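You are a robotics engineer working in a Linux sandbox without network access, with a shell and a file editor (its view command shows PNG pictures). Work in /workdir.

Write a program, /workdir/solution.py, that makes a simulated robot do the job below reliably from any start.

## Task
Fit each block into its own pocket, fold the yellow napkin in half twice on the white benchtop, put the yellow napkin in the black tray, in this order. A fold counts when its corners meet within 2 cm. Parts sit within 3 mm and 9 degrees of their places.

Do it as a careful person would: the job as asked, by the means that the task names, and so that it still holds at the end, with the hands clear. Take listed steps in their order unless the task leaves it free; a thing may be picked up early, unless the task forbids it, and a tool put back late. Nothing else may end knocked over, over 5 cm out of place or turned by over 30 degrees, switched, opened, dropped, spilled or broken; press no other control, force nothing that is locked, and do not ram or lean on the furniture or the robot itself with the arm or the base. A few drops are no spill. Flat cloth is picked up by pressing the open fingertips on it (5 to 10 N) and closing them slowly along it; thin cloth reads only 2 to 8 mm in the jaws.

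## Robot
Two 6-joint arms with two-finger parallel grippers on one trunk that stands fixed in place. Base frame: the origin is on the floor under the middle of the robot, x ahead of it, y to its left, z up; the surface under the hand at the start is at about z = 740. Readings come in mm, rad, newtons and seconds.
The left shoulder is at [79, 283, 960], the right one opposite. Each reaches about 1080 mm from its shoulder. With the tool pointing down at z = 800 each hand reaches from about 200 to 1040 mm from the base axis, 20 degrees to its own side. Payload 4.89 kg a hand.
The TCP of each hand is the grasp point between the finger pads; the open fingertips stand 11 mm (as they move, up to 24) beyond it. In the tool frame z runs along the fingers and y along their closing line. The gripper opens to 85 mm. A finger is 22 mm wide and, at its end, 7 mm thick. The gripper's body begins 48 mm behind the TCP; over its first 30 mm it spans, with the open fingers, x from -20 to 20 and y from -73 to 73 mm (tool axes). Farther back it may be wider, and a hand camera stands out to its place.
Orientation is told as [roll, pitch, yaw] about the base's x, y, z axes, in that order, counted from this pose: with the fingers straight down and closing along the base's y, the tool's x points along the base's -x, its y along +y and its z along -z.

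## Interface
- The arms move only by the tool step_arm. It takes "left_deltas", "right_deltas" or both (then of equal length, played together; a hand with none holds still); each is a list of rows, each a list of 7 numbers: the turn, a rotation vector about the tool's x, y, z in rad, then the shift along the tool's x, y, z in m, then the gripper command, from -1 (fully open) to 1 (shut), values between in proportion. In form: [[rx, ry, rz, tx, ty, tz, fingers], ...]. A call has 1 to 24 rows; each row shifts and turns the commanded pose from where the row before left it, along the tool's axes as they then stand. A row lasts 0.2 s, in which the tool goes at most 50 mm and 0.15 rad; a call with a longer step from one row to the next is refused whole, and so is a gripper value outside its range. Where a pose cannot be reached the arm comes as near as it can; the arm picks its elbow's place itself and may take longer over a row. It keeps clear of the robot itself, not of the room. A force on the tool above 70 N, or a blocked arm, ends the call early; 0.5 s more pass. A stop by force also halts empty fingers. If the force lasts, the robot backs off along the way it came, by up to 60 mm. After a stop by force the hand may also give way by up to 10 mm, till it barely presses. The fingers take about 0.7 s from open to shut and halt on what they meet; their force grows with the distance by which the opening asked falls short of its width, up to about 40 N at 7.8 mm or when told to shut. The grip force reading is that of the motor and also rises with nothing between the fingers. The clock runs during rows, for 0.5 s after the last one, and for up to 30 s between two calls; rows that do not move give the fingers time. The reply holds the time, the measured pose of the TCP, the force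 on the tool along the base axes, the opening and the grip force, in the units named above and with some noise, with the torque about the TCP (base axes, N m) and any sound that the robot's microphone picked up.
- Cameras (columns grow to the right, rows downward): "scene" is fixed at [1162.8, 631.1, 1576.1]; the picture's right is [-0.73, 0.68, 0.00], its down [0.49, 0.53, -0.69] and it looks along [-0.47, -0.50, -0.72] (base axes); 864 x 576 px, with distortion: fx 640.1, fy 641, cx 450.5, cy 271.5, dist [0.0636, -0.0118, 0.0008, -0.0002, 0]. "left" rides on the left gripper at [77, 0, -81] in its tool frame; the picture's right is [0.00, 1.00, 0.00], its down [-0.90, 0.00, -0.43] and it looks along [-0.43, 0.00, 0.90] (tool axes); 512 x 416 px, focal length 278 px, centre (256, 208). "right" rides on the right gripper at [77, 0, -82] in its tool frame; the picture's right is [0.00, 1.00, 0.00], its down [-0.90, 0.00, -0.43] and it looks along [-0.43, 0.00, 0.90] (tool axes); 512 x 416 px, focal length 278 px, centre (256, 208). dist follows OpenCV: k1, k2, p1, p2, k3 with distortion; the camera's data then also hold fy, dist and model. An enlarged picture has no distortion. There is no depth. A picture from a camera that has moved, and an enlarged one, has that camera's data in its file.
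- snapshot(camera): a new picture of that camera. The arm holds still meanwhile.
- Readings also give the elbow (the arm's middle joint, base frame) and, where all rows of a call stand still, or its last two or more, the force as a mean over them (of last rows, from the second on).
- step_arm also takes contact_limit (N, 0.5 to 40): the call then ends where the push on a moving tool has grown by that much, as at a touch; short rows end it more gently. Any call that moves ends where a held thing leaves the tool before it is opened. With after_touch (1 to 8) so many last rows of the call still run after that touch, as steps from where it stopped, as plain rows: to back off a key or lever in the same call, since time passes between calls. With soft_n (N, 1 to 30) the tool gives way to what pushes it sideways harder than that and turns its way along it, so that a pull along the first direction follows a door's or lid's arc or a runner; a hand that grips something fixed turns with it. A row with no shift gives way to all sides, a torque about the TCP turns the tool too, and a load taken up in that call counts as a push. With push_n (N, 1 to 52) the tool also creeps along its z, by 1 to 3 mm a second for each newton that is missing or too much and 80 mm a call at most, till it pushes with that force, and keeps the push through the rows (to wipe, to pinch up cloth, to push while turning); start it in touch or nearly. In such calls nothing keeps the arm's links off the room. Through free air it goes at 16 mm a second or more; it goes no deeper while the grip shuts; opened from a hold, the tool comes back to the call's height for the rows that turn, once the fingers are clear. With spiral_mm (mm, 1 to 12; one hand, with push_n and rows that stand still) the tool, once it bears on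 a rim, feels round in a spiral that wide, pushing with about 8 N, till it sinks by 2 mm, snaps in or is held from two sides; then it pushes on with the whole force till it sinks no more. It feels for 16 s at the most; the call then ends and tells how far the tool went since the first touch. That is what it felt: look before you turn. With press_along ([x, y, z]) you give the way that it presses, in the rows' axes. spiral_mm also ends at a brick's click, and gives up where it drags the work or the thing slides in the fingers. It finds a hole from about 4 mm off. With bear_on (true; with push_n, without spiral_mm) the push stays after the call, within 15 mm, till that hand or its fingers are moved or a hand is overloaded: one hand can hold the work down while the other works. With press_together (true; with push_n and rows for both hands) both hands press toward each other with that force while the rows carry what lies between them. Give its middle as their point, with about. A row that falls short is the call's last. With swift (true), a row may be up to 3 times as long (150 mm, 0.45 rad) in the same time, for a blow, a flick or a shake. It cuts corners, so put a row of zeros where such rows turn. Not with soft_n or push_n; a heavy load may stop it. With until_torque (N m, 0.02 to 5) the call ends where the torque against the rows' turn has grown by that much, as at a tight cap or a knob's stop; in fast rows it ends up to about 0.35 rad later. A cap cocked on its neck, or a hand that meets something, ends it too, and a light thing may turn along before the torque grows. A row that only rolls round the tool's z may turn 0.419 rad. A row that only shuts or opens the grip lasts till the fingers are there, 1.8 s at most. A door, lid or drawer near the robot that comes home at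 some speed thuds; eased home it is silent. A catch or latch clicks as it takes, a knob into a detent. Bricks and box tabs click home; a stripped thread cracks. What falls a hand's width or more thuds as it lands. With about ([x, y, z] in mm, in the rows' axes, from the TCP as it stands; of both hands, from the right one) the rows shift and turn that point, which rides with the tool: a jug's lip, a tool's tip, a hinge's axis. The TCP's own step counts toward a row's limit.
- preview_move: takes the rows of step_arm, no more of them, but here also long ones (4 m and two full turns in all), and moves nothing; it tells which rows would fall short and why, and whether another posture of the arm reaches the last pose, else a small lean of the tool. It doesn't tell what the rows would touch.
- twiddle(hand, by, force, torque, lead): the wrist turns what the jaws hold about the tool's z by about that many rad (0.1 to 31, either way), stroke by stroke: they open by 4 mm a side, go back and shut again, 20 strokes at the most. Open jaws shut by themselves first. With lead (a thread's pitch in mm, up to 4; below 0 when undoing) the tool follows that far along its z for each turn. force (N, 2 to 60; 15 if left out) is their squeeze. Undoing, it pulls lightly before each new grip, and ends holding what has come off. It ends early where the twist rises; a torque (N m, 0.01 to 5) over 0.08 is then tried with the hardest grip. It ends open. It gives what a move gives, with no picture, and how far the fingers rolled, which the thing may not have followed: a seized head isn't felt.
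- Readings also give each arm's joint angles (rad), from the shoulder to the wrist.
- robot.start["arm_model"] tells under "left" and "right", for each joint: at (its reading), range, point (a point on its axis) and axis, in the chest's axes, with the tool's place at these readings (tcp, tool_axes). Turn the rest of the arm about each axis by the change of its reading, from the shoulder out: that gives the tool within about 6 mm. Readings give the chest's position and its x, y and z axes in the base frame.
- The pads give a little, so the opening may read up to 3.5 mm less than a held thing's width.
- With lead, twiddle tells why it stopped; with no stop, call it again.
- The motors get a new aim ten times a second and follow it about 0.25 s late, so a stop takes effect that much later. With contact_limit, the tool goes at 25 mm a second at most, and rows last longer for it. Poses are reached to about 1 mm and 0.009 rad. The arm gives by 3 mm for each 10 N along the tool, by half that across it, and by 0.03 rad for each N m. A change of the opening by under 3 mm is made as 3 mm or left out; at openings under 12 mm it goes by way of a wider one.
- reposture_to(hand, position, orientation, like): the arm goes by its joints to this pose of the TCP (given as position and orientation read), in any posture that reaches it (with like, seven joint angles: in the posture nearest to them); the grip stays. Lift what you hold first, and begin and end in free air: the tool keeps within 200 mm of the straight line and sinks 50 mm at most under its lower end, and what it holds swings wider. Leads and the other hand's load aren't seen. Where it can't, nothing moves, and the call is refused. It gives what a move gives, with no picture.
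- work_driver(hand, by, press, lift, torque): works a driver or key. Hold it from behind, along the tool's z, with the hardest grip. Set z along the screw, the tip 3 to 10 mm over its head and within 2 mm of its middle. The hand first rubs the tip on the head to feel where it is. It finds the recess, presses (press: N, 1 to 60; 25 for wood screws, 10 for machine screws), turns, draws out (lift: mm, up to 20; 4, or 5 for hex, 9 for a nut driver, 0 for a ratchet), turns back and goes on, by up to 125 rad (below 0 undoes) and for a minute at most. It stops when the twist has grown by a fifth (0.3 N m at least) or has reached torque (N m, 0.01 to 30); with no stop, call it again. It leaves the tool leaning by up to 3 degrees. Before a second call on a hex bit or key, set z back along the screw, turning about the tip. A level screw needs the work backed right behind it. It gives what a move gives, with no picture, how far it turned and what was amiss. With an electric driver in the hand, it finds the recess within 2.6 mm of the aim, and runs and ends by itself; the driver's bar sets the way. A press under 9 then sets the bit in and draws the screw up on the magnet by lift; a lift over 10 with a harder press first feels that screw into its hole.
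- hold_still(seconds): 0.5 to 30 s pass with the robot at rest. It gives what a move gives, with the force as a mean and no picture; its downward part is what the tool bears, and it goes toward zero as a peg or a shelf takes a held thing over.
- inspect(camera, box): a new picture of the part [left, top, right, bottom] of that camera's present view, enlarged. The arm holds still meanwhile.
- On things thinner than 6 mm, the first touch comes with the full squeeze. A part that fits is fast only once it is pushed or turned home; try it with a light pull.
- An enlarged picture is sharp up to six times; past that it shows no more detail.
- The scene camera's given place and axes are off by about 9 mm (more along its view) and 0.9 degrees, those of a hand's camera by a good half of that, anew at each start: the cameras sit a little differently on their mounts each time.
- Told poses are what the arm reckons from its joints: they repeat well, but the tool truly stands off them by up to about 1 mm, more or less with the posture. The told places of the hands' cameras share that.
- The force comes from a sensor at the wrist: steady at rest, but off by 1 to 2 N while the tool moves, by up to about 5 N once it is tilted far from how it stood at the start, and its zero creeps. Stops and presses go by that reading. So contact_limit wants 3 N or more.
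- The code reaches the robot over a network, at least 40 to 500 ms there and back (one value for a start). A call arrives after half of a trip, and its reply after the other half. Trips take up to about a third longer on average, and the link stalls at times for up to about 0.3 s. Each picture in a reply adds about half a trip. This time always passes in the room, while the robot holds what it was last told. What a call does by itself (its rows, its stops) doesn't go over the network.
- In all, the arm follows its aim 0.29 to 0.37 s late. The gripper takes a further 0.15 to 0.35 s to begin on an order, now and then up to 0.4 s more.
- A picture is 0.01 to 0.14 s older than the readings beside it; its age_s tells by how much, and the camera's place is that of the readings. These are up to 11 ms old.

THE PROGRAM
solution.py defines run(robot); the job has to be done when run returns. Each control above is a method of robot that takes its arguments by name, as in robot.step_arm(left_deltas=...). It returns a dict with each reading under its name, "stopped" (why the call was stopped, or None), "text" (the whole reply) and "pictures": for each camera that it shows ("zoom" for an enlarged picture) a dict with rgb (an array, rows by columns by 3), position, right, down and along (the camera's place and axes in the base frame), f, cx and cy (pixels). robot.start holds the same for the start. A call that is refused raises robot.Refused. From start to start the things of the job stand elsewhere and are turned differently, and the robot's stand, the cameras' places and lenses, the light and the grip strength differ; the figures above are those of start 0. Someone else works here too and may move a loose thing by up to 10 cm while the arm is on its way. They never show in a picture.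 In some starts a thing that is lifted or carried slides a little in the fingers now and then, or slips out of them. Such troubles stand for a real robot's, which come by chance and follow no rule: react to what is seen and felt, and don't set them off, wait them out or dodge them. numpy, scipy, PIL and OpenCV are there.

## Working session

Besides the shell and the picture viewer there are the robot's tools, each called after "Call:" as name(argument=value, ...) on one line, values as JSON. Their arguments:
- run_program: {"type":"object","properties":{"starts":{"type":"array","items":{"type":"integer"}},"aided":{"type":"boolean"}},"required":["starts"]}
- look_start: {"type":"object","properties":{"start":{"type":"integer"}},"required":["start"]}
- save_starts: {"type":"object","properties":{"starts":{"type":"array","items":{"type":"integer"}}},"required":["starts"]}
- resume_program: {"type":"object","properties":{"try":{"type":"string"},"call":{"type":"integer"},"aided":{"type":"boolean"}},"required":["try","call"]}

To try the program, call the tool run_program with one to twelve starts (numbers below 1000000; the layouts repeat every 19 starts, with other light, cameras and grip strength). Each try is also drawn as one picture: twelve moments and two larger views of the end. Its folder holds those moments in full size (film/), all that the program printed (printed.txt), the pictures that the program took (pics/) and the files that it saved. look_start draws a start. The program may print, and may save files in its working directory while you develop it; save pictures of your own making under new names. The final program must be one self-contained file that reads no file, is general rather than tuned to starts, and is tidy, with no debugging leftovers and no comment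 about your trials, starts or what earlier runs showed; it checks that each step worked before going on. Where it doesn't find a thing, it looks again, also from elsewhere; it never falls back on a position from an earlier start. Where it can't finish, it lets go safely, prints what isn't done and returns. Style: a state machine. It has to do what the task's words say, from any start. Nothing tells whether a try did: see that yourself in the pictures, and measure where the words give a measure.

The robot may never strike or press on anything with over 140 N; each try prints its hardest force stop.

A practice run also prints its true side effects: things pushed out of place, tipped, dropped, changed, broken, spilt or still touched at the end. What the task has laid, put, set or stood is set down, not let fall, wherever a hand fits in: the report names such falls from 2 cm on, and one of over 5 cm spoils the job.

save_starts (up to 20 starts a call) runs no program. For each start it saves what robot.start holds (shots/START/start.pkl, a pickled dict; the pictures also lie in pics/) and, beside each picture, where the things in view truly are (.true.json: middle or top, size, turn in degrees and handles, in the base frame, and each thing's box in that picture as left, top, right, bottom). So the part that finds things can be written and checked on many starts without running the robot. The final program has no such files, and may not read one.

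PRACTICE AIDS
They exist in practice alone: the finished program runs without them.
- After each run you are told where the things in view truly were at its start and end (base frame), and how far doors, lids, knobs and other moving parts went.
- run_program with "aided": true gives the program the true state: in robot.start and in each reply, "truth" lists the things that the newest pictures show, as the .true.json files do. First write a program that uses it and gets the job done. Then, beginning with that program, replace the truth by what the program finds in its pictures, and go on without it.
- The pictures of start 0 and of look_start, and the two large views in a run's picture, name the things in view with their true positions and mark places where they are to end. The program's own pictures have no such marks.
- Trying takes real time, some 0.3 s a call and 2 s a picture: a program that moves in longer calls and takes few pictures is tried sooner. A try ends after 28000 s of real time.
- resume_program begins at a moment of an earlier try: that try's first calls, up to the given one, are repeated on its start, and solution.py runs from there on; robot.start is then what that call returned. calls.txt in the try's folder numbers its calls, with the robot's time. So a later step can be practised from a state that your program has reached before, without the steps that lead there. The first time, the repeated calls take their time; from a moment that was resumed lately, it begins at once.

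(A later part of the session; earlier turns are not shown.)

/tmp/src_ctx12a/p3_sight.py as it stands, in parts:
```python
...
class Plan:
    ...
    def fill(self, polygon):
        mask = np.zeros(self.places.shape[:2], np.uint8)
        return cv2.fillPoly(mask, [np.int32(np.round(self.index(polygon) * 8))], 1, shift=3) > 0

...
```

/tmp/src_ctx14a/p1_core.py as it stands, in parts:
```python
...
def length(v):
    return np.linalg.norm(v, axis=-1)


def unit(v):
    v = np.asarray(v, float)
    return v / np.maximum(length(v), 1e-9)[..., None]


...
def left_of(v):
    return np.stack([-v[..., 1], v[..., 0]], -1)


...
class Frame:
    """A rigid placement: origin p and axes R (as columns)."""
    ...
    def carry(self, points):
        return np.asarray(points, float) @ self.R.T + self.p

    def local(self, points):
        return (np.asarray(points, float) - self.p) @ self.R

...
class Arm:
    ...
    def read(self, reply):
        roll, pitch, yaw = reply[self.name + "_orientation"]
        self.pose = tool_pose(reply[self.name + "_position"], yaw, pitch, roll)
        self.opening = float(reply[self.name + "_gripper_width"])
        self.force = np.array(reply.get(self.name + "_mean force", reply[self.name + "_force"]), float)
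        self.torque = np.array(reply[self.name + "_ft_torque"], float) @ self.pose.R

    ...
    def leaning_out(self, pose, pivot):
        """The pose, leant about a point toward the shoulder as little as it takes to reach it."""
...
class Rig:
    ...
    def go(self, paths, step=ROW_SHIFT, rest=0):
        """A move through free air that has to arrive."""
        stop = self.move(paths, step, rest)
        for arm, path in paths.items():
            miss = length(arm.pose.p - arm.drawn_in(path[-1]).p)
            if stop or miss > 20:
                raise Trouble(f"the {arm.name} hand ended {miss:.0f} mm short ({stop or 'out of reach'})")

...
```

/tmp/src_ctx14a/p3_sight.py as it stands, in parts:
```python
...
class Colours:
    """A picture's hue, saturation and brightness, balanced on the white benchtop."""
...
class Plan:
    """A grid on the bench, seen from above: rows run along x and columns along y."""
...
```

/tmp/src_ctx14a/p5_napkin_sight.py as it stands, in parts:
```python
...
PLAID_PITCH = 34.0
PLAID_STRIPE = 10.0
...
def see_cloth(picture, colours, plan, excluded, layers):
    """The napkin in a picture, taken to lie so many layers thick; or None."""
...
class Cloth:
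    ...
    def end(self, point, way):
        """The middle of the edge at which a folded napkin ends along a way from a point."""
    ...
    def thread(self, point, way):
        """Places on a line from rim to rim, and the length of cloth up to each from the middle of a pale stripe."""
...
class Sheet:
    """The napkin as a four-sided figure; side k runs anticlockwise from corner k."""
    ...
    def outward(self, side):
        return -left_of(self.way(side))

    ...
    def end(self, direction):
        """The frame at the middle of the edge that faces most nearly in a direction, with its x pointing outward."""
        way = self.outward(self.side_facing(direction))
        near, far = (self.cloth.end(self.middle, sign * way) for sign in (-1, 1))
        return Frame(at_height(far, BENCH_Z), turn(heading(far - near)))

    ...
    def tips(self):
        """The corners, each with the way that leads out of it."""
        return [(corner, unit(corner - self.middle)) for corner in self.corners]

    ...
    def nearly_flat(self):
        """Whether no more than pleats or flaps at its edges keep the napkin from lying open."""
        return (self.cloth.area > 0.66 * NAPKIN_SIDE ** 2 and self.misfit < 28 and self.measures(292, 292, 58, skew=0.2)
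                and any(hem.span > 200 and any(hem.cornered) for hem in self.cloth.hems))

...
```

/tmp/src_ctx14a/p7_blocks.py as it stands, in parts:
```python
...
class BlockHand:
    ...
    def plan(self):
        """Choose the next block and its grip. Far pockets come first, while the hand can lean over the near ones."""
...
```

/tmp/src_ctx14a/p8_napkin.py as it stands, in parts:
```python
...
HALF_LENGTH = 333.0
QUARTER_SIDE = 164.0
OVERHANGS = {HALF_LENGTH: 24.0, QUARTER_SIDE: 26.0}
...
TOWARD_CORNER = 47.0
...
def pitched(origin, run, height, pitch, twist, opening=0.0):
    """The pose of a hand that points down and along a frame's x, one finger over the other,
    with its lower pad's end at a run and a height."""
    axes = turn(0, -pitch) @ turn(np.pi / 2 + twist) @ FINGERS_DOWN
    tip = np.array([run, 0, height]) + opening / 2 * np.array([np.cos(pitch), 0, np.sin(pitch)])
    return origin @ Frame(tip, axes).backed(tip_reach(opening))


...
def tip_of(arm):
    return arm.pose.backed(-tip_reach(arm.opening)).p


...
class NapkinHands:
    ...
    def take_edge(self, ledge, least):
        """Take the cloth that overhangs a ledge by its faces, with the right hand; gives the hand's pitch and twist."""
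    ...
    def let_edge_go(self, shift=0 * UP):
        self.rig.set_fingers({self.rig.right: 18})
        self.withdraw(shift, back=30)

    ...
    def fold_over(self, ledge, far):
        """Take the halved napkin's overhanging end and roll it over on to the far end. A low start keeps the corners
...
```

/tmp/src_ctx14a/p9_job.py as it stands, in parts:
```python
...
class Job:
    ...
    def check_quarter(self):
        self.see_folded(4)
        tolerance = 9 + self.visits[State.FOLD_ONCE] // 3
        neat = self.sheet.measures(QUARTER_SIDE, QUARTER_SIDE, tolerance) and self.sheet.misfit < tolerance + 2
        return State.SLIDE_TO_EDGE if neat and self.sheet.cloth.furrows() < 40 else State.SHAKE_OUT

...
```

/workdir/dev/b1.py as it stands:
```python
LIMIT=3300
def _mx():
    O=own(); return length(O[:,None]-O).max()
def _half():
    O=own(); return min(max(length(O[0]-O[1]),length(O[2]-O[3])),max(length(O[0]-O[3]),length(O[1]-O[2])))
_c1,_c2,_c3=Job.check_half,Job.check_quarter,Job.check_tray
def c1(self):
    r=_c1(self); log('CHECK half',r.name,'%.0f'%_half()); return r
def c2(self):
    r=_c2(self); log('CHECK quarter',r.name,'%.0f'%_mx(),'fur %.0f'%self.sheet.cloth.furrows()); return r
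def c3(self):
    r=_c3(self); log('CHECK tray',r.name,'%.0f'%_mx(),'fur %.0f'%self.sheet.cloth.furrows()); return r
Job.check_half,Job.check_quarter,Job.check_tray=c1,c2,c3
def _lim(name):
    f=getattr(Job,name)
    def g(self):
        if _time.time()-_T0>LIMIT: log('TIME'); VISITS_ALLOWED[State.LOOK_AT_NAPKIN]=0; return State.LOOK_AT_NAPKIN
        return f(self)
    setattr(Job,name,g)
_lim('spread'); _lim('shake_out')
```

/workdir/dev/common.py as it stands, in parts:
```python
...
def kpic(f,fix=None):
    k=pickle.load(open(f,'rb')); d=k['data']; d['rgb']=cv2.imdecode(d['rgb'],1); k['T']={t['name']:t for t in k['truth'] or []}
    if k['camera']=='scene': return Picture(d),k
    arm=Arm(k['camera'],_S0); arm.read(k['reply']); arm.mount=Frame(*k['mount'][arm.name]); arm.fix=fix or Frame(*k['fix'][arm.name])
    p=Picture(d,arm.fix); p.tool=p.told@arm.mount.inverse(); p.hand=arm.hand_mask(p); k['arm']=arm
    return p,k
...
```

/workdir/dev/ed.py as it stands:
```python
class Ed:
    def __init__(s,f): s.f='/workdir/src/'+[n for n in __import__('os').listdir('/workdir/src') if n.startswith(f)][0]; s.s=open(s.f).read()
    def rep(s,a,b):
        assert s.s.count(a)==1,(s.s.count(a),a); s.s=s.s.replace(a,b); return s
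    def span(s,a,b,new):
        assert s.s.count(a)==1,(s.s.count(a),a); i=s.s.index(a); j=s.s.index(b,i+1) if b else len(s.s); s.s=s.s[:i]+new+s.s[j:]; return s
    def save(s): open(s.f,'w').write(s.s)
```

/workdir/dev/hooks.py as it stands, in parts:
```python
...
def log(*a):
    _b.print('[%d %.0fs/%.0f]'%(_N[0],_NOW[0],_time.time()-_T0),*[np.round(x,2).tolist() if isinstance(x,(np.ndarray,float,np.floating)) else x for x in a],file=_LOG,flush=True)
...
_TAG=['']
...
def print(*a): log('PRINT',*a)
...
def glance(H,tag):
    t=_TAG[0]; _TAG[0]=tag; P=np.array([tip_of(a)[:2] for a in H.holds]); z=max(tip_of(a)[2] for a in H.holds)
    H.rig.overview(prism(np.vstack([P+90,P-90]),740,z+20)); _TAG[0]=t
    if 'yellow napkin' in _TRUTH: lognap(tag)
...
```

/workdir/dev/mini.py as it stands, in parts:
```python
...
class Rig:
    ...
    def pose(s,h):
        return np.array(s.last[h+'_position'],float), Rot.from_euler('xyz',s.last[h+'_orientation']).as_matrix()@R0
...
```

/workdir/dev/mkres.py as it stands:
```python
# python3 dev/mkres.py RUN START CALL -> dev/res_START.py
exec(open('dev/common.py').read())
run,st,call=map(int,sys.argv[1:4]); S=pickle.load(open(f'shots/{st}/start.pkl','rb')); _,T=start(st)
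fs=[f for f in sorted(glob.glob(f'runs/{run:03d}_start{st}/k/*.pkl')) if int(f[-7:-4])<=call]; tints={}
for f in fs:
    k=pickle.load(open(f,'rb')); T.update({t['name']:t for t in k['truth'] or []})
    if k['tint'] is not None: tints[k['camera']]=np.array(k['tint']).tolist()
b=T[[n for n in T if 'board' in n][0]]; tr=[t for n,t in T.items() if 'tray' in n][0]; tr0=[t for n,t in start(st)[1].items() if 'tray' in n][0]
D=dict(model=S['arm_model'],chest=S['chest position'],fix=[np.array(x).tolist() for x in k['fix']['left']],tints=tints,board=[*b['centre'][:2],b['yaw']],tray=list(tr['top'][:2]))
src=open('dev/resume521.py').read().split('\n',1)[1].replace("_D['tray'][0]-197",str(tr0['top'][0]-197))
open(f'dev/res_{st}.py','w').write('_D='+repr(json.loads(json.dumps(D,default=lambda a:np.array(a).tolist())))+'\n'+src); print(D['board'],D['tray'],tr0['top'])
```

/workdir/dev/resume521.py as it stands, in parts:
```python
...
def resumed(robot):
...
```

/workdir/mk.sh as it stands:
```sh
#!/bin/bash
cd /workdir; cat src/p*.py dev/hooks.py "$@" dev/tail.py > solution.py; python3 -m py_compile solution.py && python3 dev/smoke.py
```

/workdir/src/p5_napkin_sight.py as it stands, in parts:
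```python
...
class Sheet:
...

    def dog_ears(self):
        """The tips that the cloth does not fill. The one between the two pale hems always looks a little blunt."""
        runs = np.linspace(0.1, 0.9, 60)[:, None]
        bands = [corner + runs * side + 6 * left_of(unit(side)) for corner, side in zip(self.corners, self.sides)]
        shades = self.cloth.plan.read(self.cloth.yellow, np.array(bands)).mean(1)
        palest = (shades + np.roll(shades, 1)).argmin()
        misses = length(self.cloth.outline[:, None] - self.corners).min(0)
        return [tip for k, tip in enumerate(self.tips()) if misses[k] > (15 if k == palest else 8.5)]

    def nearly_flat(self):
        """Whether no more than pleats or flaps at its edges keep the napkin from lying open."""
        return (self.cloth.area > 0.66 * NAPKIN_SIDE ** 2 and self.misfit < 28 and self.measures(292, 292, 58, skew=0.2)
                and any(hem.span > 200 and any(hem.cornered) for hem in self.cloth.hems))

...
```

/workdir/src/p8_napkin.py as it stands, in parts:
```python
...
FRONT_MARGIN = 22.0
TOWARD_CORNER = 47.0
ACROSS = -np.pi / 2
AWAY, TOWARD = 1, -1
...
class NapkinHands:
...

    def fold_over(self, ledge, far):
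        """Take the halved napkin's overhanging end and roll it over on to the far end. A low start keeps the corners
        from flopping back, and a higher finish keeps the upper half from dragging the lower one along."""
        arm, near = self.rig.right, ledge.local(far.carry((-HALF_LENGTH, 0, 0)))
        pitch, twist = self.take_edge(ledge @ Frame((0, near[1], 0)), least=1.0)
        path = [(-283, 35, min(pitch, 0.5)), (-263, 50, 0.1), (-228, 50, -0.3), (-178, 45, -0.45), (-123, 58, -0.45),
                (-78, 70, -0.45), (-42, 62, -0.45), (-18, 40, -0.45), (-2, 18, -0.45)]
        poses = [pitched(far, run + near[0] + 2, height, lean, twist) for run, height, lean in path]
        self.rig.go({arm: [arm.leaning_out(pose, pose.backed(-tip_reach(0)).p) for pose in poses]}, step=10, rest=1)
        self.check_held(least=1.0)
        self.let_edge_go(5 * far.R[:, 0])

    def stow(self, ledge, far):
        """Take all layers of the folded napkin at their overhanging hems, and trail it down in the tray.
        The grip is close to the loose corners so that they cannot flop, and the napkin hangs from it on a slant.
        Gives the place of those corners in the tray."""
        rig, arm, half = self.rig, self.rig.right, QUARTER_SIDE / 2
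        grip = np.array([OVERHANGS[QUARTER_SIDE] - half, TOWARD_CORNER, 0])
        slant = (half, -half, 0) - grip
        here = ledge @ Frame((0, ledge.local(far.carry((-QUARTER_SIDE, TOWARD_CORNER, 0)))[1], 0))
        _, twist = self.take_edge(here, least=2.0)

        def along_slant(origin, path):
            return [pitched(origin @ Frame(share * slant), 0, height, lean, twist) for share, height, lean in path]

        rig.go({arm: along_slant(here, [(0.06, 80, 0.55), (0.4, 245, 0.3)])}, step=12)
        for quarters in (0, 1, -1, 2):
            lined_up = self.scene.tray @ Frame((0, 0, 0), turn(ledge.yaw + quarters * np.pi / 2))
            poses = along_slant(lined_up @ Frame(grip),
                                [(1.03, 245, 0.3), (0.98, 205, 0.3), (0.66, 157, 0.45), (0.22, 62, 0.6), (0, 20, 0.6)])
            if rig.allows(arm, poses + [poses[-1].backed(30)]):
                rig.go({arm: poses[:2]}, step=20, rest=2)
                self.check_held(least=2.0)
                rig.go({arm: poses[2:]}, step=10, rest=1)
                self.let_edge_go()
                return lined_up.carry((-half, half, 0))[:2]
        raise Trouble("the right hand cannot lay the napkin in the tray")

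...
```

```bash
cd /workdir && sed -n 438,500p runs/091_start136/log.txt | cut -c1-250
```

```text
[301 593s/825] STATE turn_half 
[302 593s/825]   preview_move 24  r p[379.4, -538.5, 1051.4] a[-0.002, -0.002, -0.004] f[0.4, -0.2, -0.6] t-0.01 w22.1 right hand would fall short: row 13, 14, 15 (row 13: the arm would meet the robot's body; short by 7.0 mm and 0.0 rad; another post
[303 593s/825]   preview_move 24  r p[379.4, -538.5, 1051.4] a[-0.002, -0.002, -0.004] f[0.4, -0.2, -0.6] t-0.01 w22.1 right hand would fall short: row 13, 14, 15 (row 13: the arm would meet the robot's body; short by 6.0 mm and 0.0 rad; another post
[304 593s/826]   preview_move 24  r p[379.4, -538.5, 1051.4] a[-0.002, -0.002, -0.004] f[0.4, -0.2, -0.6] t-0.01 w22.1 every row is in reach
[305 600s/829]   step_arm 18  l p[381.1, 540.1, 1048.7] a[-0.002, -0.002, -0.002] f[-1.1, -0.7, 0.4] t-0.15 w85.1
[306 606s/833]   step_arm 14  r p[586.6, -130.5, 823.4] a[-0.012, 0.007, -0.002] f[0.0, 0.4, -0.1] t0.01 w76.5
[307 607s/834]   step_arm 4  r p[587.3, -130.1, 788.1] a[-0.003, -0.002, 0.002] f[0.3, -0.4, 0.0] t-0.08 w76.5
[308 610s/838]   step_arm 9 {'contact_limit': 4} r p[588.0, -130.1, 755.7] a[-0.003, -0.002, 0.002] f[0.1, 0.3, 1.9] t0.00 w76.8 stopped in row 9 (right hand): the force on the tool changed by as much as was asked; the commanded pose now lies on the 
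[309 612s/844]   step_arm 3 {'push_n': 9, 'press_along': [-0.0, -0.0, 1.0]} r p[587.8, -129.8, 754.9] a[-0.003, -0.003, 0.0] f[-1.3, -0.2, 7.2] t-0.02 w77.4
[310 617s/867]   step_arm 24 {'push_n': 9, 'press_along': [-0.0, -0.0, 1.0]} r p[634.9, -84.3, 754.5] a[-1.614, 0.002, 0.009] f[2.7, 0.3, 7.7] t-0.14 w78.1
[311 619s/874]   step_arm 4 {'push_n': 9, 'press_along': [-0.0, -0.0, 1.0]} r p[613.8, -89.2, 754.7] a[-1.614, -0.0, 0.009] f[2.7, 0.4, 8.6] t-0.14 w78.1
[312 620s/878]   step_arm 5  r p[612.2, -89.6, 783.6] a[-1.615, -0.003, 0.003] f[0.1, -0.2, -0.6] t0.02 w73.9 stopped in row 3 (right hand): the held thing left the tool; the commanded pose is now the measured one
[313 622s/879]   step_arm 4  r p[613.7, -89.7, 854.7] a[-1.614, 0.002, 0.01] f[0.1, -0.7, -0.2] t0.04 w76.8
[313 622s/879] STATE fold_twice 
[314 626s/882]   step_arm 15  r p[380.5, -539.6, 1051.1] a[0.002, 0.002, -0.004] f[-0.5, -0.9, 0.0] t-0.07 w76.8
[315 631s/885]   step_arm 18  l p[634.4, -91.4, 1139.3] a[-1.569, 0.004, 0.0] f[-1.4, -1.1, 1.3] t-0.14 w85.1
[316 631s/885]   pic left fold_twice
[317 631s/887]   pic left fold_twice
[317 631s/887] NAP fold_twice [[780, -3, 742], [449, -2, 740], [449, -4, 729], [777, -5, 741]] open 0.51 top 746.0
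[317 631s/887] CLOTH area 0.46 sides [165, 319, 162, 330] misfit 5 hems [(325, 2), (315, 2), (157, 2), (80, 1)]
[317 631s/887] GAPS fold_twice [331, 331, 3, 11, 328, 328] MAX 331 
[318 631s/888]   pic scene s_fold_twice
[318 631s/888] FAR [781.26, -85.5] over 19.73 yaw 0.0
[319 637s/891]   step_arm 18  l p[381.3, 540.1, 1047.7] a[-0.002, -0.002, -0.002] f[-1.4, -0.6, 0.2] t-0.22 w85.1
[320 637s/891]   preview_move 24  r p[380.4, -539.5, 1051.2] a[0.002, -0.0, -0.006] f[0.4, -0.5, 0.0] t-0.11 w76.8 every row is in reach
[321 642s/894]   step_arm 16  r p[436.6, -86.0, 868.6] a[1.571, -0.002, -0.85] f[-0.6, 0.4, -0.2] t0.13 w73.9
[322 646s/901]   step_arm 19  r p[480.9, -87.0, 787.5] a[1.571, -0.003, -0.85] f[-0.2, 0.0, -1.4] t0.16 w73.9
[323 650s/910]   step_arm 11  r p[451.3, -87.3, 768.4] a[1.571, -0.003, -0.85] f[-0.7, -0.1, -0.7] t0.17 w1.9
[323 650s/910] FACES right 1.9 pitch 0.85 [468.0, -87.0]
[324 650s/911]   pic right g_fold_twice
[325 656s/937]   step_arm 24  r p[640.8, -85.9, 817.1] a[1.574, 0.002, 0.447] f[-0.9, 0.8, 0.8] t0.17 w1.9
[326 660s/958]   step_arm 18  r p[771.5, -85.4, 778.9] a[1.574, 0.002, 0.447] f[-0.7, 0.1, 0.1] t0.10 w1.9
[327 662s/965]   step_arm 2  r p[771.5, -85.3, 778.9] a[1.574, 0.002, 0.447] f[-0.5, 0.1, 0.2] t0.07 w17.9
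[328 665s/971]   step_arm 7  r p[777.5, -91.3, 906.5] a[1.574, 0.001, 0.445] f[-1.0, 0.5, 0.1] t0.12 w17.9
[328 665s/971] STATE check_quarter 
[329 669s/975]   step_arm 17  r p[380.4, -538.9, 1052.3] a[0.003, 0.005, 0.002] f[-0.7, -0.8, 0.1] t-0.11 w17.9
[330 674s/978]   step_arm 19  l p[681.5, -75.6, 1141.2] a[-1.571, -0.03, 0.04] f[-0.6, -1.3, 0.9] t-0.05 w85.1
[331 674s/979]   pic left check_quarter
[332 674s/980]   pic left check_quarter
[332 674s/980] NAP check_quarter [[780, -3, 742], [753, -37, 742], [779, -3, 755], [777, -5, 741]] open 0.27 top 757.0
[332 674s/980] CLOTH area 0.23 sides [163, 166, 163, 163] misfit 5 hems [(167, 2), (162, 2), (160, 2), (160, 2)]
[332 674s/980] GAPS check_quarter [43, 13, 3, 44, 40, 14] MAX 45 [[-27, -34, 0], [-1, 0, 13], [-3, -2, -1]]
[333 674s/981]   pic scene s_check_quarter
[333 674s/981] CHECK quarter SLIDE_TO_EDGE 45 fur 0
[334 674s/982]   preview_move 9  l p[681.5, -75.6, 1141.2] a[-1.571, -0.03, 0.04] f[-0.6, -1.3, 0.9] t-0.05 w85.1 every row is in reach
[335 679s/983]   step_arm 11  l p[821.3, 39.7, 846.7] a[-2.348, -0.398, 0.004] f[-0.4, -1.5, 0.8] t0.09 w85.1
[336 679s/984]   pic left o_check_q
[336 679s/984] STATE slide_to_edge 
[337 679s/984]   preview_move 24  r p[380.6, -539.0, 1052.4] a[0.003, 0.005, 0.002] f[0.1, 0.2, -0.3] t0.01 w17.9 every row is in reach
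[338 685s/987]   step_arm 21  l p[379.7, 539.4, 1052.2] a[0.002, 0.002, 0.001] f[-1.5, -1.0, 0.4] t-0.20 w85.1
[339 690s/990]   step_arm 16  r p[702.2, -86.1, 821.5] a[0.004, -0.002, -0.004] f[-0.1, -0.2, -0.5] t-0.08 w76.5
[340 692s/991]   step_arm 4  r p[700.4, -84.5, 788.9] a[0.004, -0.002, -0.004] f[0.2, -0.4, -0.2] t-0.16 w76.5
[341 695s/995]   step_arm 9 {'contact_limit': 4} r p[700.1, -84.5, 756.4] a[0.002, 0.004, 0.004] f[-0.5, -0.2, 1.9] t-0.04 w76.5 stopped in row 9 (right hand): the force on the tool changed by as much as was asked; the commanded pose now lies on the 
[342 696s/999]   step_arm 3 {'push_n': 9, 'press_along': [-0.0, -0.0, 1.0]} r p[700.4, -84.4, 755.8] a[0.002, 0.002, 0.004] f[-1.5, -0.8, 6.1] t-0.02 w77.1
[343 698s/1003]   step_arm 3 {'push_n': 9, 'press_along': [-0.0, -0.0, 1.0]} r p[700.6, -84.3, 755.6] a[0.002, 0.002, 0.004] f[-2.6, -1.2, 9.3] t0.02 w77.4
[344 700s/1009]   step_arm 3 {'push_n': 9, 'press_along': [-0.0, -0.0, 1.0]} r p[700.6, -84.2, 755.7] a[0.002, 0.002, 0.002] f[-2.6, -1.0, 9.1] t-0.08 w77.4
[345 705s/1033]   step_arm 24 {'push_n': 9, 'press_along': [-0.0, -0.0, 1.0]} r p[520.2, -84.5, 755.6] a[1.613, 0.004, -0.009] f[2.9, -0.2, 8.9] t0.18 w78.1
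[346 707s/1038]   step_arm 5  r p[518.7, -83.9, 798.7] a[1.613, 0.007, 0.002] f[0.1, -0.1, -0.7] t-0.03 w76.5 stopped in row 4 (right hand): the held thing left the tool; the commanded pose is now the measured one
[347 709s/1042]   step_arm 6  r p[519.8, -84.9, 855.4] a[1.612, 0.005, -0.005] f[0.1, -1.2, -0.9] t-0.01 w76.5
[347 709s/1042] STATE stow 
[348 713s/1045]   step_arm 15  r p[380.0, -539.6, 1049.8] a[0.0, -0.004, 0.004] f[-0.3, -0.9, 0.3] t-0.09 w76.5
[349 718s/1048]   step_arm 18  l p[549.7, -83.9, 1138.8] a[-1.566, -0.0, 0.004] f[-0.6, -1.5, 1.0] t-0.13 w85.1
[350 718s/1049]   pic left stow
```

```bash
cd /workdir && python3 dev/mkres.py 91 136 319 && python3 - <<'E'
exec(open('dev/ed.py').read())
e=Ed('p8')
e.rep('''TOWARD_CORNER = 47.0
''','''TOWARD_CORNER = {HALF_LENGTH: 36.0, QUARTER_SIDE: 47.0}
''')
e.span('''    def fold_over(self, ledge, far):''','''        self.rig.go({arm: [arm.leaning_out(pose, pose.backed''','''    def fold_over(self, ledge, far):
        """Take the halved napkin's overhanging end near its loose corners and roll it over on to the far end. A low
        start keeps the corners from flopping back, and a higher finish keeps the upper half from dragging the lower."""
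        arm, line = self.rig.right, far @ Frame((0, TOWARD_CORNER[HALF_LENGTH], 0))
        near = ledge.local(line.carry((-HALF_LENGTH, 0, 0)))
        pitch, twist = self.take_edge(ledge @ Frame((0, near[1], 0)), least=1.0)
        path = [(-283, 35, min(pitch, 0.5)), (-263, 50, 0.1), (-228, 50, -0.3), (-178, 45, -0.45), (-123, 58, -0.45),
                (-78, 70, -0.45), (-42, 62, -0.45), (-18, 40, -0.45), (-2, 18, -0.45)]
        poses = [pitched(line, run + near[0] + 2, height, lean, twist) for run, height, lean in path]
''')
e.rep("grip = np.array([OVERHANGS[QUARTER_SIDE] - half, TOWARD_CORNER, 0])","grip = np.array([OVERHANGS[QUARTER_SIDE] - half, TOWARD_CORNER[QUARTER_SIDE], 0])")
e.rep("far.carry((-QUARTER_SIDE, TOWARD_CORNER, 0))","far.carry((-QUARTER_SIDE, grip[1], 0))")
e.save()
E
cat > dev/j1.py <<'E'
ASIDE=36.0
PATH=[(-283, 35, 0.5), (-263, 50, 0.1), (-228, 50, -0.3), (-178, 45, -0.45), (-123, 58, -0.45),(-78, 70, -0.45), (-42, 62, -0.45), (-18, 40, -0.45), (-2, 18, -0.45)]
CUTS=(2,4,5,7,8,9)
def run(robot):
    job=resumed(robot); H=job.napkin_hands; arm=job.rig.right; job.hems_way=np.array([0,1.0]); _TAG[0]='f2'
    ledge=job.ledge=Frame((468,-87,740)); far=Frame((781.26,-85.5,740)); line=far@Frame((0,ASIDE,0))
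    near=ledge.local(line.carry((-HALF_LENGTH,0,0)))
    pitch,twist=H.take_edge(ledge@Frame((0,near[1],0)),least=1.0)
    poses=[pitched(line,run+near[0]+2,h,l,twist) for run,h,l in PATH]; a=0
    glance(H,'m')
    for b in CUTS:
        job.rig.go({arm:poses[a:b]},step=10,rest=int(b==len(PATH))); a=b; log('TIP',tip_of(arm)); glance(H,'m')
    H.let_edge_go(5*far.R[:,0]); job.napkin_hint=np.array([700,-85.]); _TAG[0]='check_quarter'
    job.check_quarter()
E
./mk.sh dev/b1.py dev/res_136.py dev/j1.py
```

```text
[728.0, 159.0, 175.0] [670.0, -485.0] [670.0, -485.0, 744.0]
CRASH AttributeError("'Robot' object has no attribute 'preview_move'")
^^^^^^^^^
  File "/workdir/solution.py", line 2729, in _logged
    r=_call(self,control,**kw); _note(r); _NOW[0]=r.get('t') or _NOW[0]
  File "/workdir/solution.py", line 375, in call
    reply = getattr(self.robot, control)(**arguments)
            ~~~~~~~^^^^^^^^^^^^^^^^^^^^^
  File "/workdir/solution.py", line 2876, in __getattr__
    def __getattr__(s,n): return getattr(robot,n)
                                 ~~~~~~~^^^^^^^^^
AttributeError: 'Robot' object has no attribute 'preview_move'
```

Call:
resume_program(try="091_start136", call=319, aided=true)

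```text
start 136: the program ran to its end; ended at 686 s after 29 calls; force stops 0; side effects: none; picture: runs/093_start136/film.png
truly, at the start (base frame, mm): block board middle [728.0, 160.0, 750.0], turned 175.0 degrees; square block middle [740.0, 415.0, 761.0], turned 175.0 degrees; round block middle [557.0, 255.0, 761.0], turned 80.0 degrees; hexagonal block middle [770.0, -46.0, 761.0], turned -119.0 degrees; triangular block middle [692.0, 20.0, 761.0], turned 94.0 degrees; oblong block middle [703.0, 314.0, 761.0], turned 21.0 degrees; half-round block middle [518.0, 179.0, 761.0], turned 49.0 degrees; pentagonal block middle [827.0, 317.0, 761.0], turned -179.0 degrees; oval block middle [568.0, -62.0, 761.0], turned 104.0 degrees; trapezoid block middle [765.0, 296.0, 761.0], turned 71.0 degrees; yellow napkin middle [768.0, -153.0, 761.0], its own corners [[741.0, -73.0, 741.0], [708.0, -156.0, 741.0], [823.0, -318.0, 741.0], [816.0, -55.0, 741.0]], 32% lying open; kit tray top [670.0, -485.0, 744.0], turned -90.0 degrees; black tray middle [670.0, -485.0, 755.0], turned -90.0 degrees
truly, at the end (base frame, mm): block board middle [728.0, 159.0, 750.0], turned 175.0 degrees; square block middle [780.0, 98.0, 768.0], turned 176.0 degrees; round block middle [723.0, 103.0, 768.0], turned 69.0 degrees; hexagonal block middle [668.0, 107.0, 768.0], turned -125.0 degrees; triangular block middle [780.0, 157.0, 768.0], turned 55.0 degrees; oblong block middle [728.0, 159.0, 768.0], turned -5.0 degrees; half-round block middle [672.0, 163.0, 768.0], turned 175.0 degrees; pentagonal block middle [788.0, 208.0, 768.0], turned 175.0 degrees; oval block middle [733.0, 214.0, 768.0], turned 176.0 degrees; trapezoid block middle [677.0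, 219.0, 768.0], turned 175.0 degrees; yellow napkin middle [704.0, -82.0, 743.0], its own corners [[780.0, -3.0, 741.0], [789.0, -3.0, 742.0], [784.0, -2.0, 751.0], [777.0, -4.0, 741.0]], 27% lying open; white benchtop top [825.0, -150.0, 740.0], turned -90.0 degrees; kit tray top [670.0, -485.0, 744.0], turned -90.0 degrees; black tray middle [670.0, -485.0, 755.0], turned -90.0 degrees
```

```bash
cd /workdir && grep -E "NAP|TIP|FACES|CLOTH|GAPS|CHECK|CRASH" runs/093_start136/log.txt | cut -c1-200; python3 dev/sh.py 4 480 93_136 m,check_q,g_
```

```text
[4 652s/630] FACES right 1.9 pitch 0.84 [468.0, -50.0]
[6 652s/634] NAP m [[780, -3, 742], [451, -4, 761], [447, -6, 755], [777, -5, 741]] open 0.51 top 765.0
[7 656s/645] TIP [500.51, -49.54, 789.64]
[8 656s/647] NAP m [[780, -3, 742], [500, -4, 808], [487, -6, 807], [777, -5, 741]] open 0.46 top 809.0
[9 659s/659] TIP [584.96, -50.2, 784.75]
[10 659s/660] NAP m [[780, -3, 742], [611, -13, 788], [595, -5, 801], [777, -5, 741]] open 0.38 top 801.0
[11 662s/668] TIP [640.28, -49.01, 798.14]
[12 662s/669] NAP m [[780, -3, 742], [666, -11, 803], [650, -4, 815], [777, -5, 741]] open 0.34 top 815.0
[13 665s/678] TIP [722.32, -49.74, 802.92]
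[14 665s/680] NAP m [[780, -3, 742], [749, -13, 807], [733, -5, 818], [777, -5, 741]] open 0.27 top 820.0
[15 668s/685] TIP [745.47, -49.36, 779.54]
[16 668s/687] NAP m [[781, -3, 742], [770, -11, 783], [753, -4, 797], [777, -5, 741]] open 0.27 top 797.0
[17 670s/693] TIP [761.03, -49.77, 757.66]
[18 670s/695] NAP m [[781, -3, 742], [785, -11, 761], [768, -4, 775], [777, -5, 741]] open 0.26 top 775.0
[24 684s/713] NAP check_quarter [[780, -3, 741], [789, -3, 742], [784, -2, 751], [777, -4, 741]] open 0.27 top 757.0
[24 684s/713] CLOTH area 0.24 sides [164, 163, 165, 168] misfit 4 hems [(170, 2), (167, 2), (165, 2), (160, 2)]
[24 684s/713] GAPS check_quarter [9, 10, 3, 10, 12, 12] MAX 12 [[9, 0, 1], [4, 1, 10], [-3, -1, 0]]
[25 684s/714] CHECK quarter SLIDE_TO_EDGE 12 fur 0
```

View /workdir/v/a.png

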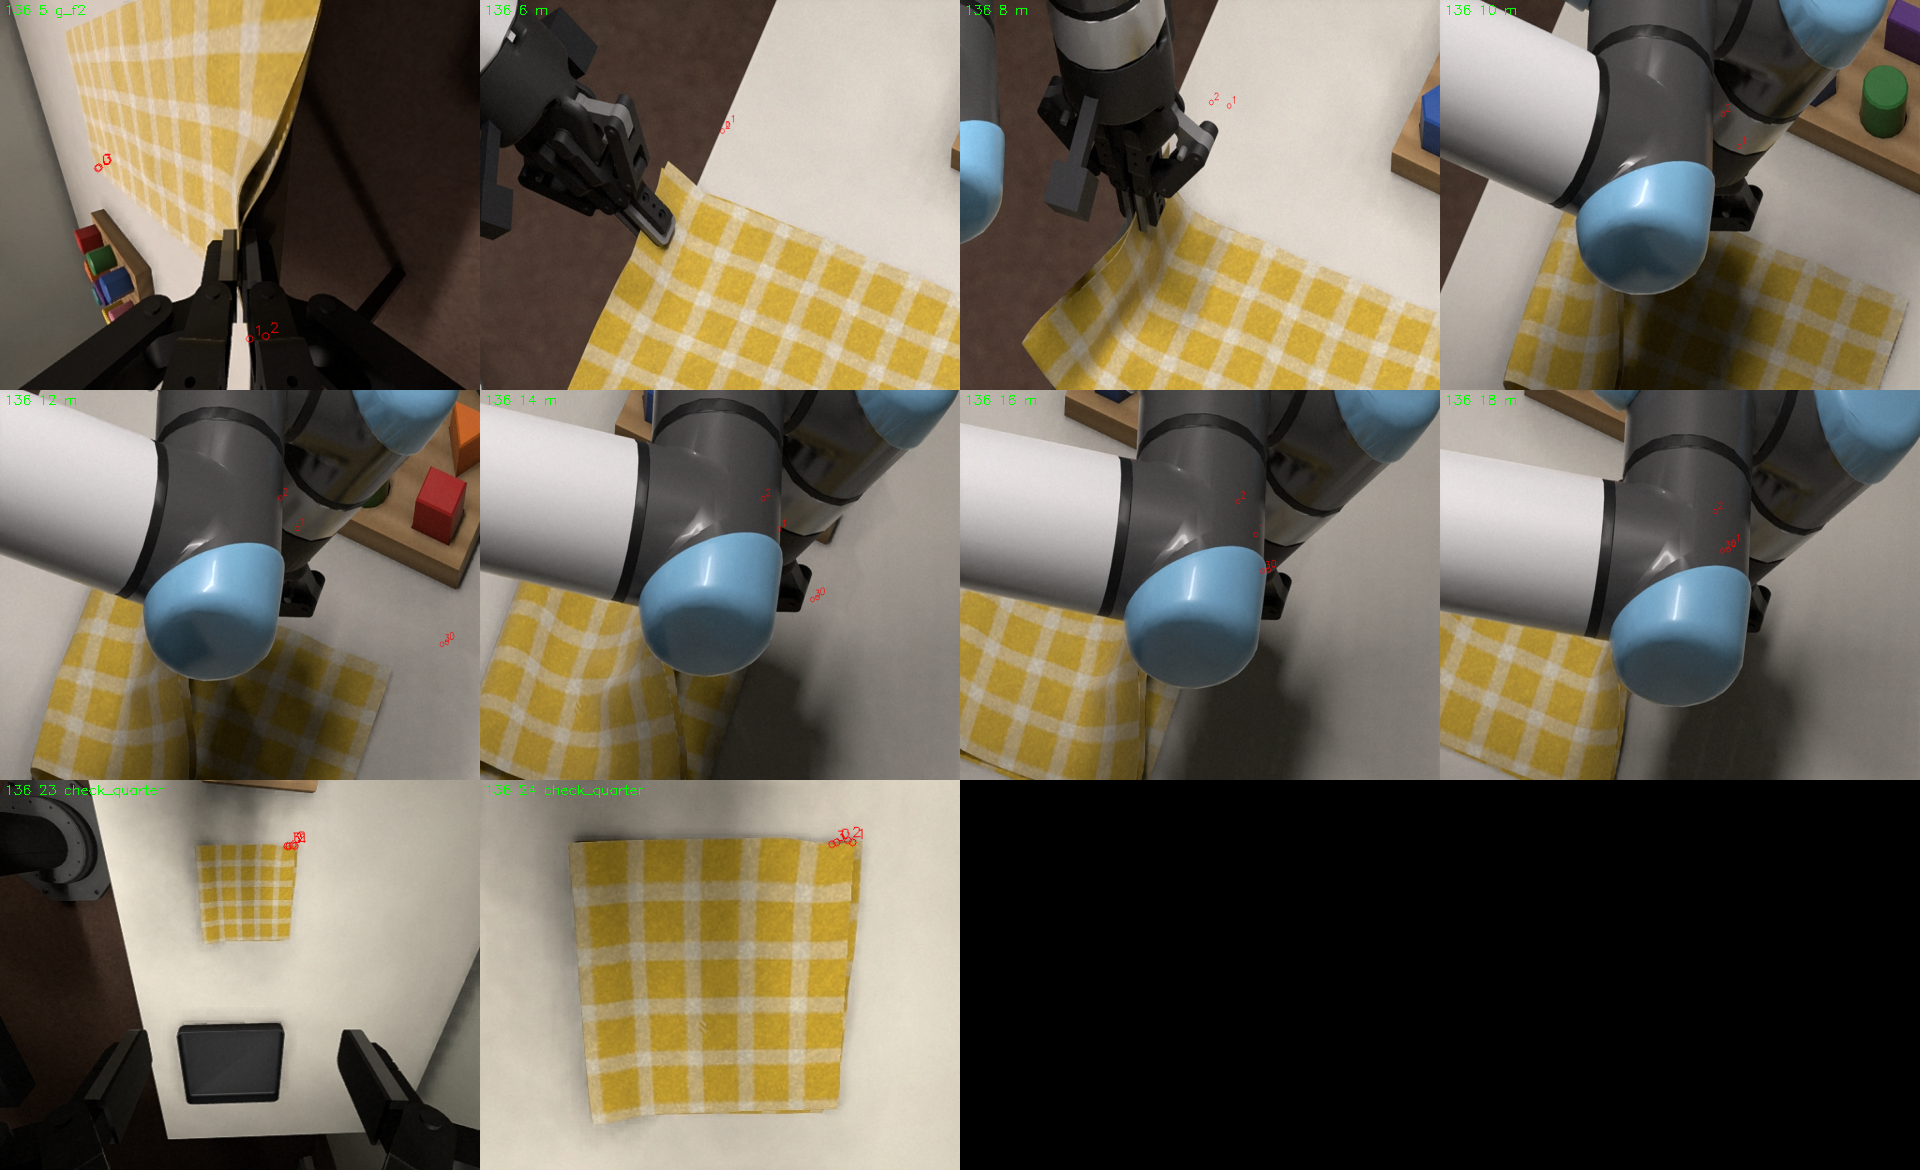

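```bash
cd /workdir && grep -n "def find_block" -A48 src/p3_sight.py && cat dev/ed.py && cat dev/smoke.py
```

```text
321:def find_block(picture, colours, shape, board, near, within, others):
322-    """The best fit of a block within some distance of a place, or None. It may stand or lie, on the
323-    bench or on the board."""
324-    hidden = blocks_mask(picture, {s: f for s, f in others.items()
325-                                   if length(f.p - picture.camera.p) < length(near - picture.camera.p)})
326-    patches = [(b, m) for b, m in block_blobs(picture, colours, shape, board) if length((m - near)[:2]) < within]
327-    best = (0.45, None)
328-    for rests in (shape.rests()[:1], shape.rests()[1:]):
329-        for blob, middle in patches[:8]:
330-            on_board = np.abs(board.local(middle)[:2]).max() < BOARD_HALF
331-            guesses = rests_like(picture, shape, blob, BENCH_Z + BOARD_HEIGHT * on_board, rests)
332-            tried = []
333-            for overlap, frame in guesses:
334-                if overlap < max(0.4, guesses[0][0] - 0.1) or len(tried) == 4:
335-                    break
336-                if all(length(rotvec_of(frame.R @ other.R.T)) > 0.3 for other in tried):
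337-                    tried.append(frame)
338-                    fit = fit_block(picture, shape, frame, on_level(4, 0.3), (5, 3, 1.5, 0.8), hidden)
339-                    merit = fit.support * colour_share(picture, colours, shape, fit.frame, hidden)
340-                    if merit > best[0] and fit.error < 1.0:
341-                        best = (merit, fit._replace(support=merit))
342-        if best[0] > 0.8:
343-            break
344-    return best[1]
345-
346-
class Ed:
    def __init__(s,f): s.f='/workdir/src/'+[n for n in __import__('os').listdir('/workdir/src') if n.startswith(f)][0]; s.s=open(s.f).read()
    def rep(s,a,b):
        assert s.s.count(a)==1,(s.s.count(a),a); s.s=s.s.replace(a,b); return s
    def span(s,a,b,new):
        assert s.s.count(a)==1,(s.s.count(a),a); i=s.s.index(a); j=s.s.index(b,i+1) if b else len(s.s); s.s=s.s[:i]+new+s.s[j:]; return s
    def save(s): open(s.f,'w').write(s.s)
# crude offline smoke test: kinematic robot that always returns the start pictures
import pickle,runpy,os,numpy as np,tempfile
from scipy.spatial.transform import Rotation as Ro
S=pickle.load(open('/workdir/shots/3/start.pkl','rb')); os.chdir(tempfile.mkdtemp())
import json; TR=json.load(open('/workdir/shots/3/pics/000_scene.true.json'))['things']
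class Stop(BaseException): pass
class Robot:
    class Refused(Exception): pass
    start=S; n=0
    def __init__(s): s.r={k:v for k,v in S.items() if k!='pictures'}; s.r.update(stopped=None,text='')
    def tick(s):
        s.n+=1
        if s.n>12: raise Stop
    def step_arm(s,**kw):
        s.tick()
        for a in('left','right'):
            D=np.diag([-1.,1,-1]); R=Ro.from_euler('xyz',s.r[a+'_orientation']).as_matrix()@D; p=np.array(s.r[a+'_position'],float)
            for row in kw.get(a+'_deltas',[]): p=p+R@np.array(row[3:6])*1000; R=R@Ro.from_rotvec(row[:3]).as_matrix()
            s.r[a+'_position']=p.tolist(); s.r[a+'_orientation']=Ro.from_matrix(R@D).as_euler('xyz').tolist()
        return dict(s.r)
    def hold_still(s,seconds): return dict(s.r)
    def snapshot(s,camera): s.tick(); return dict(pictures={camera:S['pictures'][camera]},text='',stopped=None,truth=TR)
    def inspect(s,camera,box): s.tick(); return dict(pictures={'zoom':S['pictures'][camera]},text='',stopped=None,truth=TR)
G=runpy.run_path("/workdir/solution.py")
try: G["run"](Robot())
except Stop: print('smoke ok')
if os.path.exists('log.txt') and 'CRASH' in open('log.txt').read(): print(open('log.txt').read()[-500:])
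```

```bash
cd /workdir && python3 - <<'E'
exec(open('dev/ed.py').read())
e=Ed('p5')
e.span('''    def dog_ears(self):''','''    def nearly_flat(self):''','''    def pale_hems(self):
        """Which sides of the open napkin end in a pale stripe; of two opposite hems one does."""
        runs = np.linspace(0.1, 0.9, 60)[:, None]
        bands = [corner + runs * side + 6 * left_of(unit(side)) for corner, side in zip(self.corners, self.sides)]
        shades = self.cloth.plan.read(self.cloth.yellow, np.array(bands)).mean(1)
        return shades < np.roll(shades, 2)

    def dog_ears(self):
        """The tips that the cloth does not fill. The one between the two pale hems always looks a little blunt."""
        pale = self.pale_hems()
        misses = length(self.cloth.outline[:, None] - self.corners).min(0)
        return [tip for k, tip in enumerate(self.tips()) if misses[k] > (15 if pale[k] and pale[k - 1] else 8.5)]

    def setbacks(self, side, pale):
        """How far the top layer's hems stand back from the rim at the corner where a side starts. The plaid tells
        that, given whether its hems at that side and at the one before are pale."""
        corner, inward = self.corners[side], unit([-self.sides[side - 1], self.sides[side]])
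        counts = [self.cloth.thread(corner + 30 * inward.sum(0), way)[1][0] for way in inward]
        return (6 - (counts + (np.array(pale) - 0.5) * PLAID_STRIPE)) % PLAID_PITCH - 6

''')
e.save()
E
cat > dev/sb.py <<'E'
exec(open('dev/common.py').read())
import re
for d in sorted(glob.glob('runs/09[0-9]_start*')+glob.glob('runs/089_start*')+glob.glob('runs/086_start*')):
    if not os.path.exists(d+'/log.txt'): continue
    for l in open(d+'/log.txt'):
        m=re.match(r'\[(\d+) .*GAPS (check_[qt]\w+) .*MAX (\d+)',l)
        if not m or (d[5:8]=='086' and 'tray' in m.group(2)): continue
        p,k=kpic(d+'/k/%03d.pkl'%int(m.group(1))); O=np.array(k['T']['yellow napkin']['own_corners']); mid=np.array(k['T']['yellow napkin']['centre'])[:2]
        c=see_cloth(p,Colours(p,k['tint']),Plan(mid-140,mid+140,1.25),np.zeros(p.hand.shape,bool),4)
        if c is None: continue
        s=Sheet(c); side=int(length(s.corners-np.median(O[:,:2],0)).argmin()); u,v=s.outward(side),s.outward(side-1)
        P=np.c_[O[:,:2]@u,O[:,:2]@v]; P=P.max(0)-P
        print(d[5:8]+d[14:],m.group(2)[6],m.group(3),'pale',np.int32(np.round(s.setbacks(side,(1,1)))),'yel',np.int32(np.round(s.setbacks(side,(0,0)))),'true',[(i,*np.int32(np.round(P[i])).tolist(),int(O[i,2]-740)) for i in np.argsort(-O[:,2]).tolist()])
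E
python3 dev/sb.py
```

```text
086100 q 26 pale [25 24] yel [1 0] true [(1, 25, 1, 5), (0, 4, 3, 1), (2, 5, 0, 1), (3, 0, 6, 1)]
086100 q 18 pale [-2  6] yel [ 8 16] true [(0, 0, 7, 17), (2, 9, 5, 2), (1, 3, 7, 1), (3, 3, 0, 1)]
086102 q 14 pale [23 14] yel [-1 24] true [(0, 4, 0, 11), (3, 0, 6, 8), (1, 1, 13, 6), (2, 2, 3, 1)]
086106 q 19 pale [22 -4] yel [-2  6] true [(2, 4, 8, 19), (3, 2, 0, 9), (0, 5, 3, 3), (1, 0, 6, 1)]
086108 q 17 pale [16 24] yel [26  0] true [(1, 16, 3, 5), (2, 0, 1, 2), (0, 5, 0, 1), (3, 0, 1, 1)]
086109 q 21 pale [24 26] yel [0 2] true [(2, 1, 2, 9), (1, 1, 0, 8), (0, 0, 3, 5), (3, 13, 16, 2)]
086111 q 26 pale [-3 -4] yel [7 6] true [(3, 7, 19, 18), (1, 8, 0, 2), (2, 0, 0, 2), (0, 4, 5, 1)]
086111 q 21 pale [1 0] yel [11 10] true [(0, 8, 8, 20), (2, 5, 0, 5), (3, 15, 9, 4), (1, 0, 7, 1)]
086113 q 52 pale [26 -4] yel [2 6] true [(1, 4, 6, 9), (3, 8, 13, 6), (0, 52, 4, 5), (2, 0, 0, 1)]
086119 q 14 pale [ 1 -1] yel [11  9] true [(1, 4, 10, 3), (2, 12, 0, 2), (0, 1, 7, 1), (3, 0, 8, 1)]
08695 q 35 pale [21 -6] yel [-3  4] true [(2, 0, 10, 26), (0, 5, 0, 10), (1, 25, 22, 9), (3, 25, 24, 6)]
08695 q 10 pale [-3  0] yel [ 7 10] true [(3, 0, 2, 12), (0, 5, 1, 11), (1, 1, 5, 8), (2, 8, 0, 6)]
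08698 q 8 pale [24 24] yel [0 0] true [(2, 2, 2, 9), (0, 4, 5, 2), (1, 5, 0, 2), (3, 0, 4, 1)]
089111 q 18 pale [-4 26] yel [6 2] true [(3, 1, 11, 15), (0, 3, 6, 1), (1, 6, 4, 1), (2, 0, 0, 1)]
089111 t 28 pale [ 1 -2] yel [11  8] true [(3, 2, 6, 20), (0, 0, 28, 7), (1, 9, 2, 5), (2, 2, 0, 5)]
090111 q 18 pale [-4 26] yel [6 2] true [(3, 2, 11, 15), (0, 4, 7, 1), (1, 7, 5, 1), (2, 0, 0, 1)]
090111 t 17 pale [-1 -3] yel [9 7] true [(3, 0, 13, 16), (0, 2, 4, 5), (1, 6, 3, 5), (2, 0, 0, 5)]
091134 q 14 pale [3 1] yel [13 11] true [(3, 7, 11, 10), (1, 0, 7, 2), (2, 5, 0, 2), (0, 4, 4, 1)]
091134 t 14 pale [0 2] yel [10 12] true [(3, 1, 11, 14), (1, 1, 5, 6), (2, 4, 0, 6), (0, 0, 2, 5)]
091135 q 11 pale [-1  0] yel [ 9 10] true [(3, 0, 10, 6), (2, 5, 5, 3), (1, 5, 1, 2), (0, 2, 0, 1)]
091135 t 11 pale [ 0 -3] yel [10  7] true [(2, 6, 4, 11), (3, 0, 8, 10), (1, 8, 0, 8), (0, 5, 1, 8)]
091136 q 45 pale [22 23] yel [-2 -1] true [(2, 0, 1, 15), (0, 0, 0, 2), (1, 34, 27, 2), (3, 2, 3, 1)]
091136 t 142 pale [17 -4] yel [27  6] true [(2, 0, 0, 9), (1, 46, 18, 6), (0, 46, 19, 5), (3, 52, 129, 4)]
091138 q 21 pale [26  3] yel [ 2 13] true [(0, 5, 0, 9), (3, 0, 9, 7), (1, 7, 21, 5), (2, 4, 8, 1)]
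091138 t 13 pale [22  4] yel [-2 14] true [(0, 1, 0, 9), (3, 4, 5, 8), (1, 0, 12, 7), (2, 11, 5, 5)]
091139 q 50 pale [1 1] yel [11 11] true [(2, 6, 0, 5), (0, 22, 6, 3), (1, 0, 5, 3), (3, 42, 34, 2)]
091139 t 56 pale [ 1 13] yel [11 23] true [(3, 42, 42, 8), (0, 0, 14, 6), (2, 9, 0, 6), (1, 18, 19, 4)]
091140 q 7 pale [24 25] yel [0 1] true [(2, 0, 3, 3), (1, 7, 1, 2), (0, 6, 0, 1), (3, 1, 3, 1)]
091140 t 71 pale [-5 -1] yel [5 9] true [(1, 14, 1, 7), (0, 15, 0, 5), (2, 0, 15, 5), (3, 43, 53, 4)]
091141 q 88 pale [23 18] yel [-1 28] true [(1, 51, 76, 4), (0, 5, 0, 1), (2, 3, 1, 1), (3, 0, 6, 1)]
091143 q 21 pale [0 4] yel [10 14] true [(1, 6, 19, 10), (2, 11, 0, 2), (3, 0, 9, 2), (0, 3, 3, 1)]
091143 t 29 pale [-3  6] yel [ 7 16] true [(1, 0, 23, 13), (0, 18, 0, 5), (2, 11, 0, 5), (3, 12, 6, 5)]
091145 q 20 pale [-1 -5] yel [9 5] true [(3, 4, 15, 16), (2, 0, 0, 3), (1, 0, 8, 2), (0, 0, 8, 1)]
091145 t 15 pale [0 0] yel [10 10] true [(3, 0, 12, 15), (2, 2, 0, 6), (1, 5, 3, 5), (0, 4, 5, 5)]
091145 q 7 pale [23  3] yel [-1 13] true [(1, 1, 2, 6), (3, 0, 3, 6), (0, 5, 0, 5), (2, 0, 3, 1)]
091145 t 6 pale [25  5] yel [ 1 15] true [(0, 5, 0, 8), (1, 2, 3, 8), (3, 0, 4, 8), (2, 1, 4, 5)]
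091149 q 53 pale [1 0] yel [11 10] true [(0, 6, 9, 8), (2, 4, 0, 7), (3, 47, 26, 3), (1, 0, 1, 1)]
091149 t 45 pale [0 7] yel [10 17] true [(0, 0, 13, 10), (2, 7, 4, 9), (3, 34, 36, 6), (1, 12, 0, 5)]
091149 q 19 pale [-1  3] yel [ 9 13] true [(2, 12, 0, 5), (1, 0, 15, 3), (0, 5, 10, 1), (3, 1, 11, 1)]
091149 t 23 pale [1 7] yel [11 17] true [(2, 15, 0, 14), (1, 0, 19, 10), (3, 8, 8, 7), (0, 10, 3, 5)]
093136 q 12 pale [22 27] yel [-2  3] true [(2, 0, 5, 11), (1, 1, 0, 2), (0, 1, 9, 1), (3, 2, 12, 1)]
```

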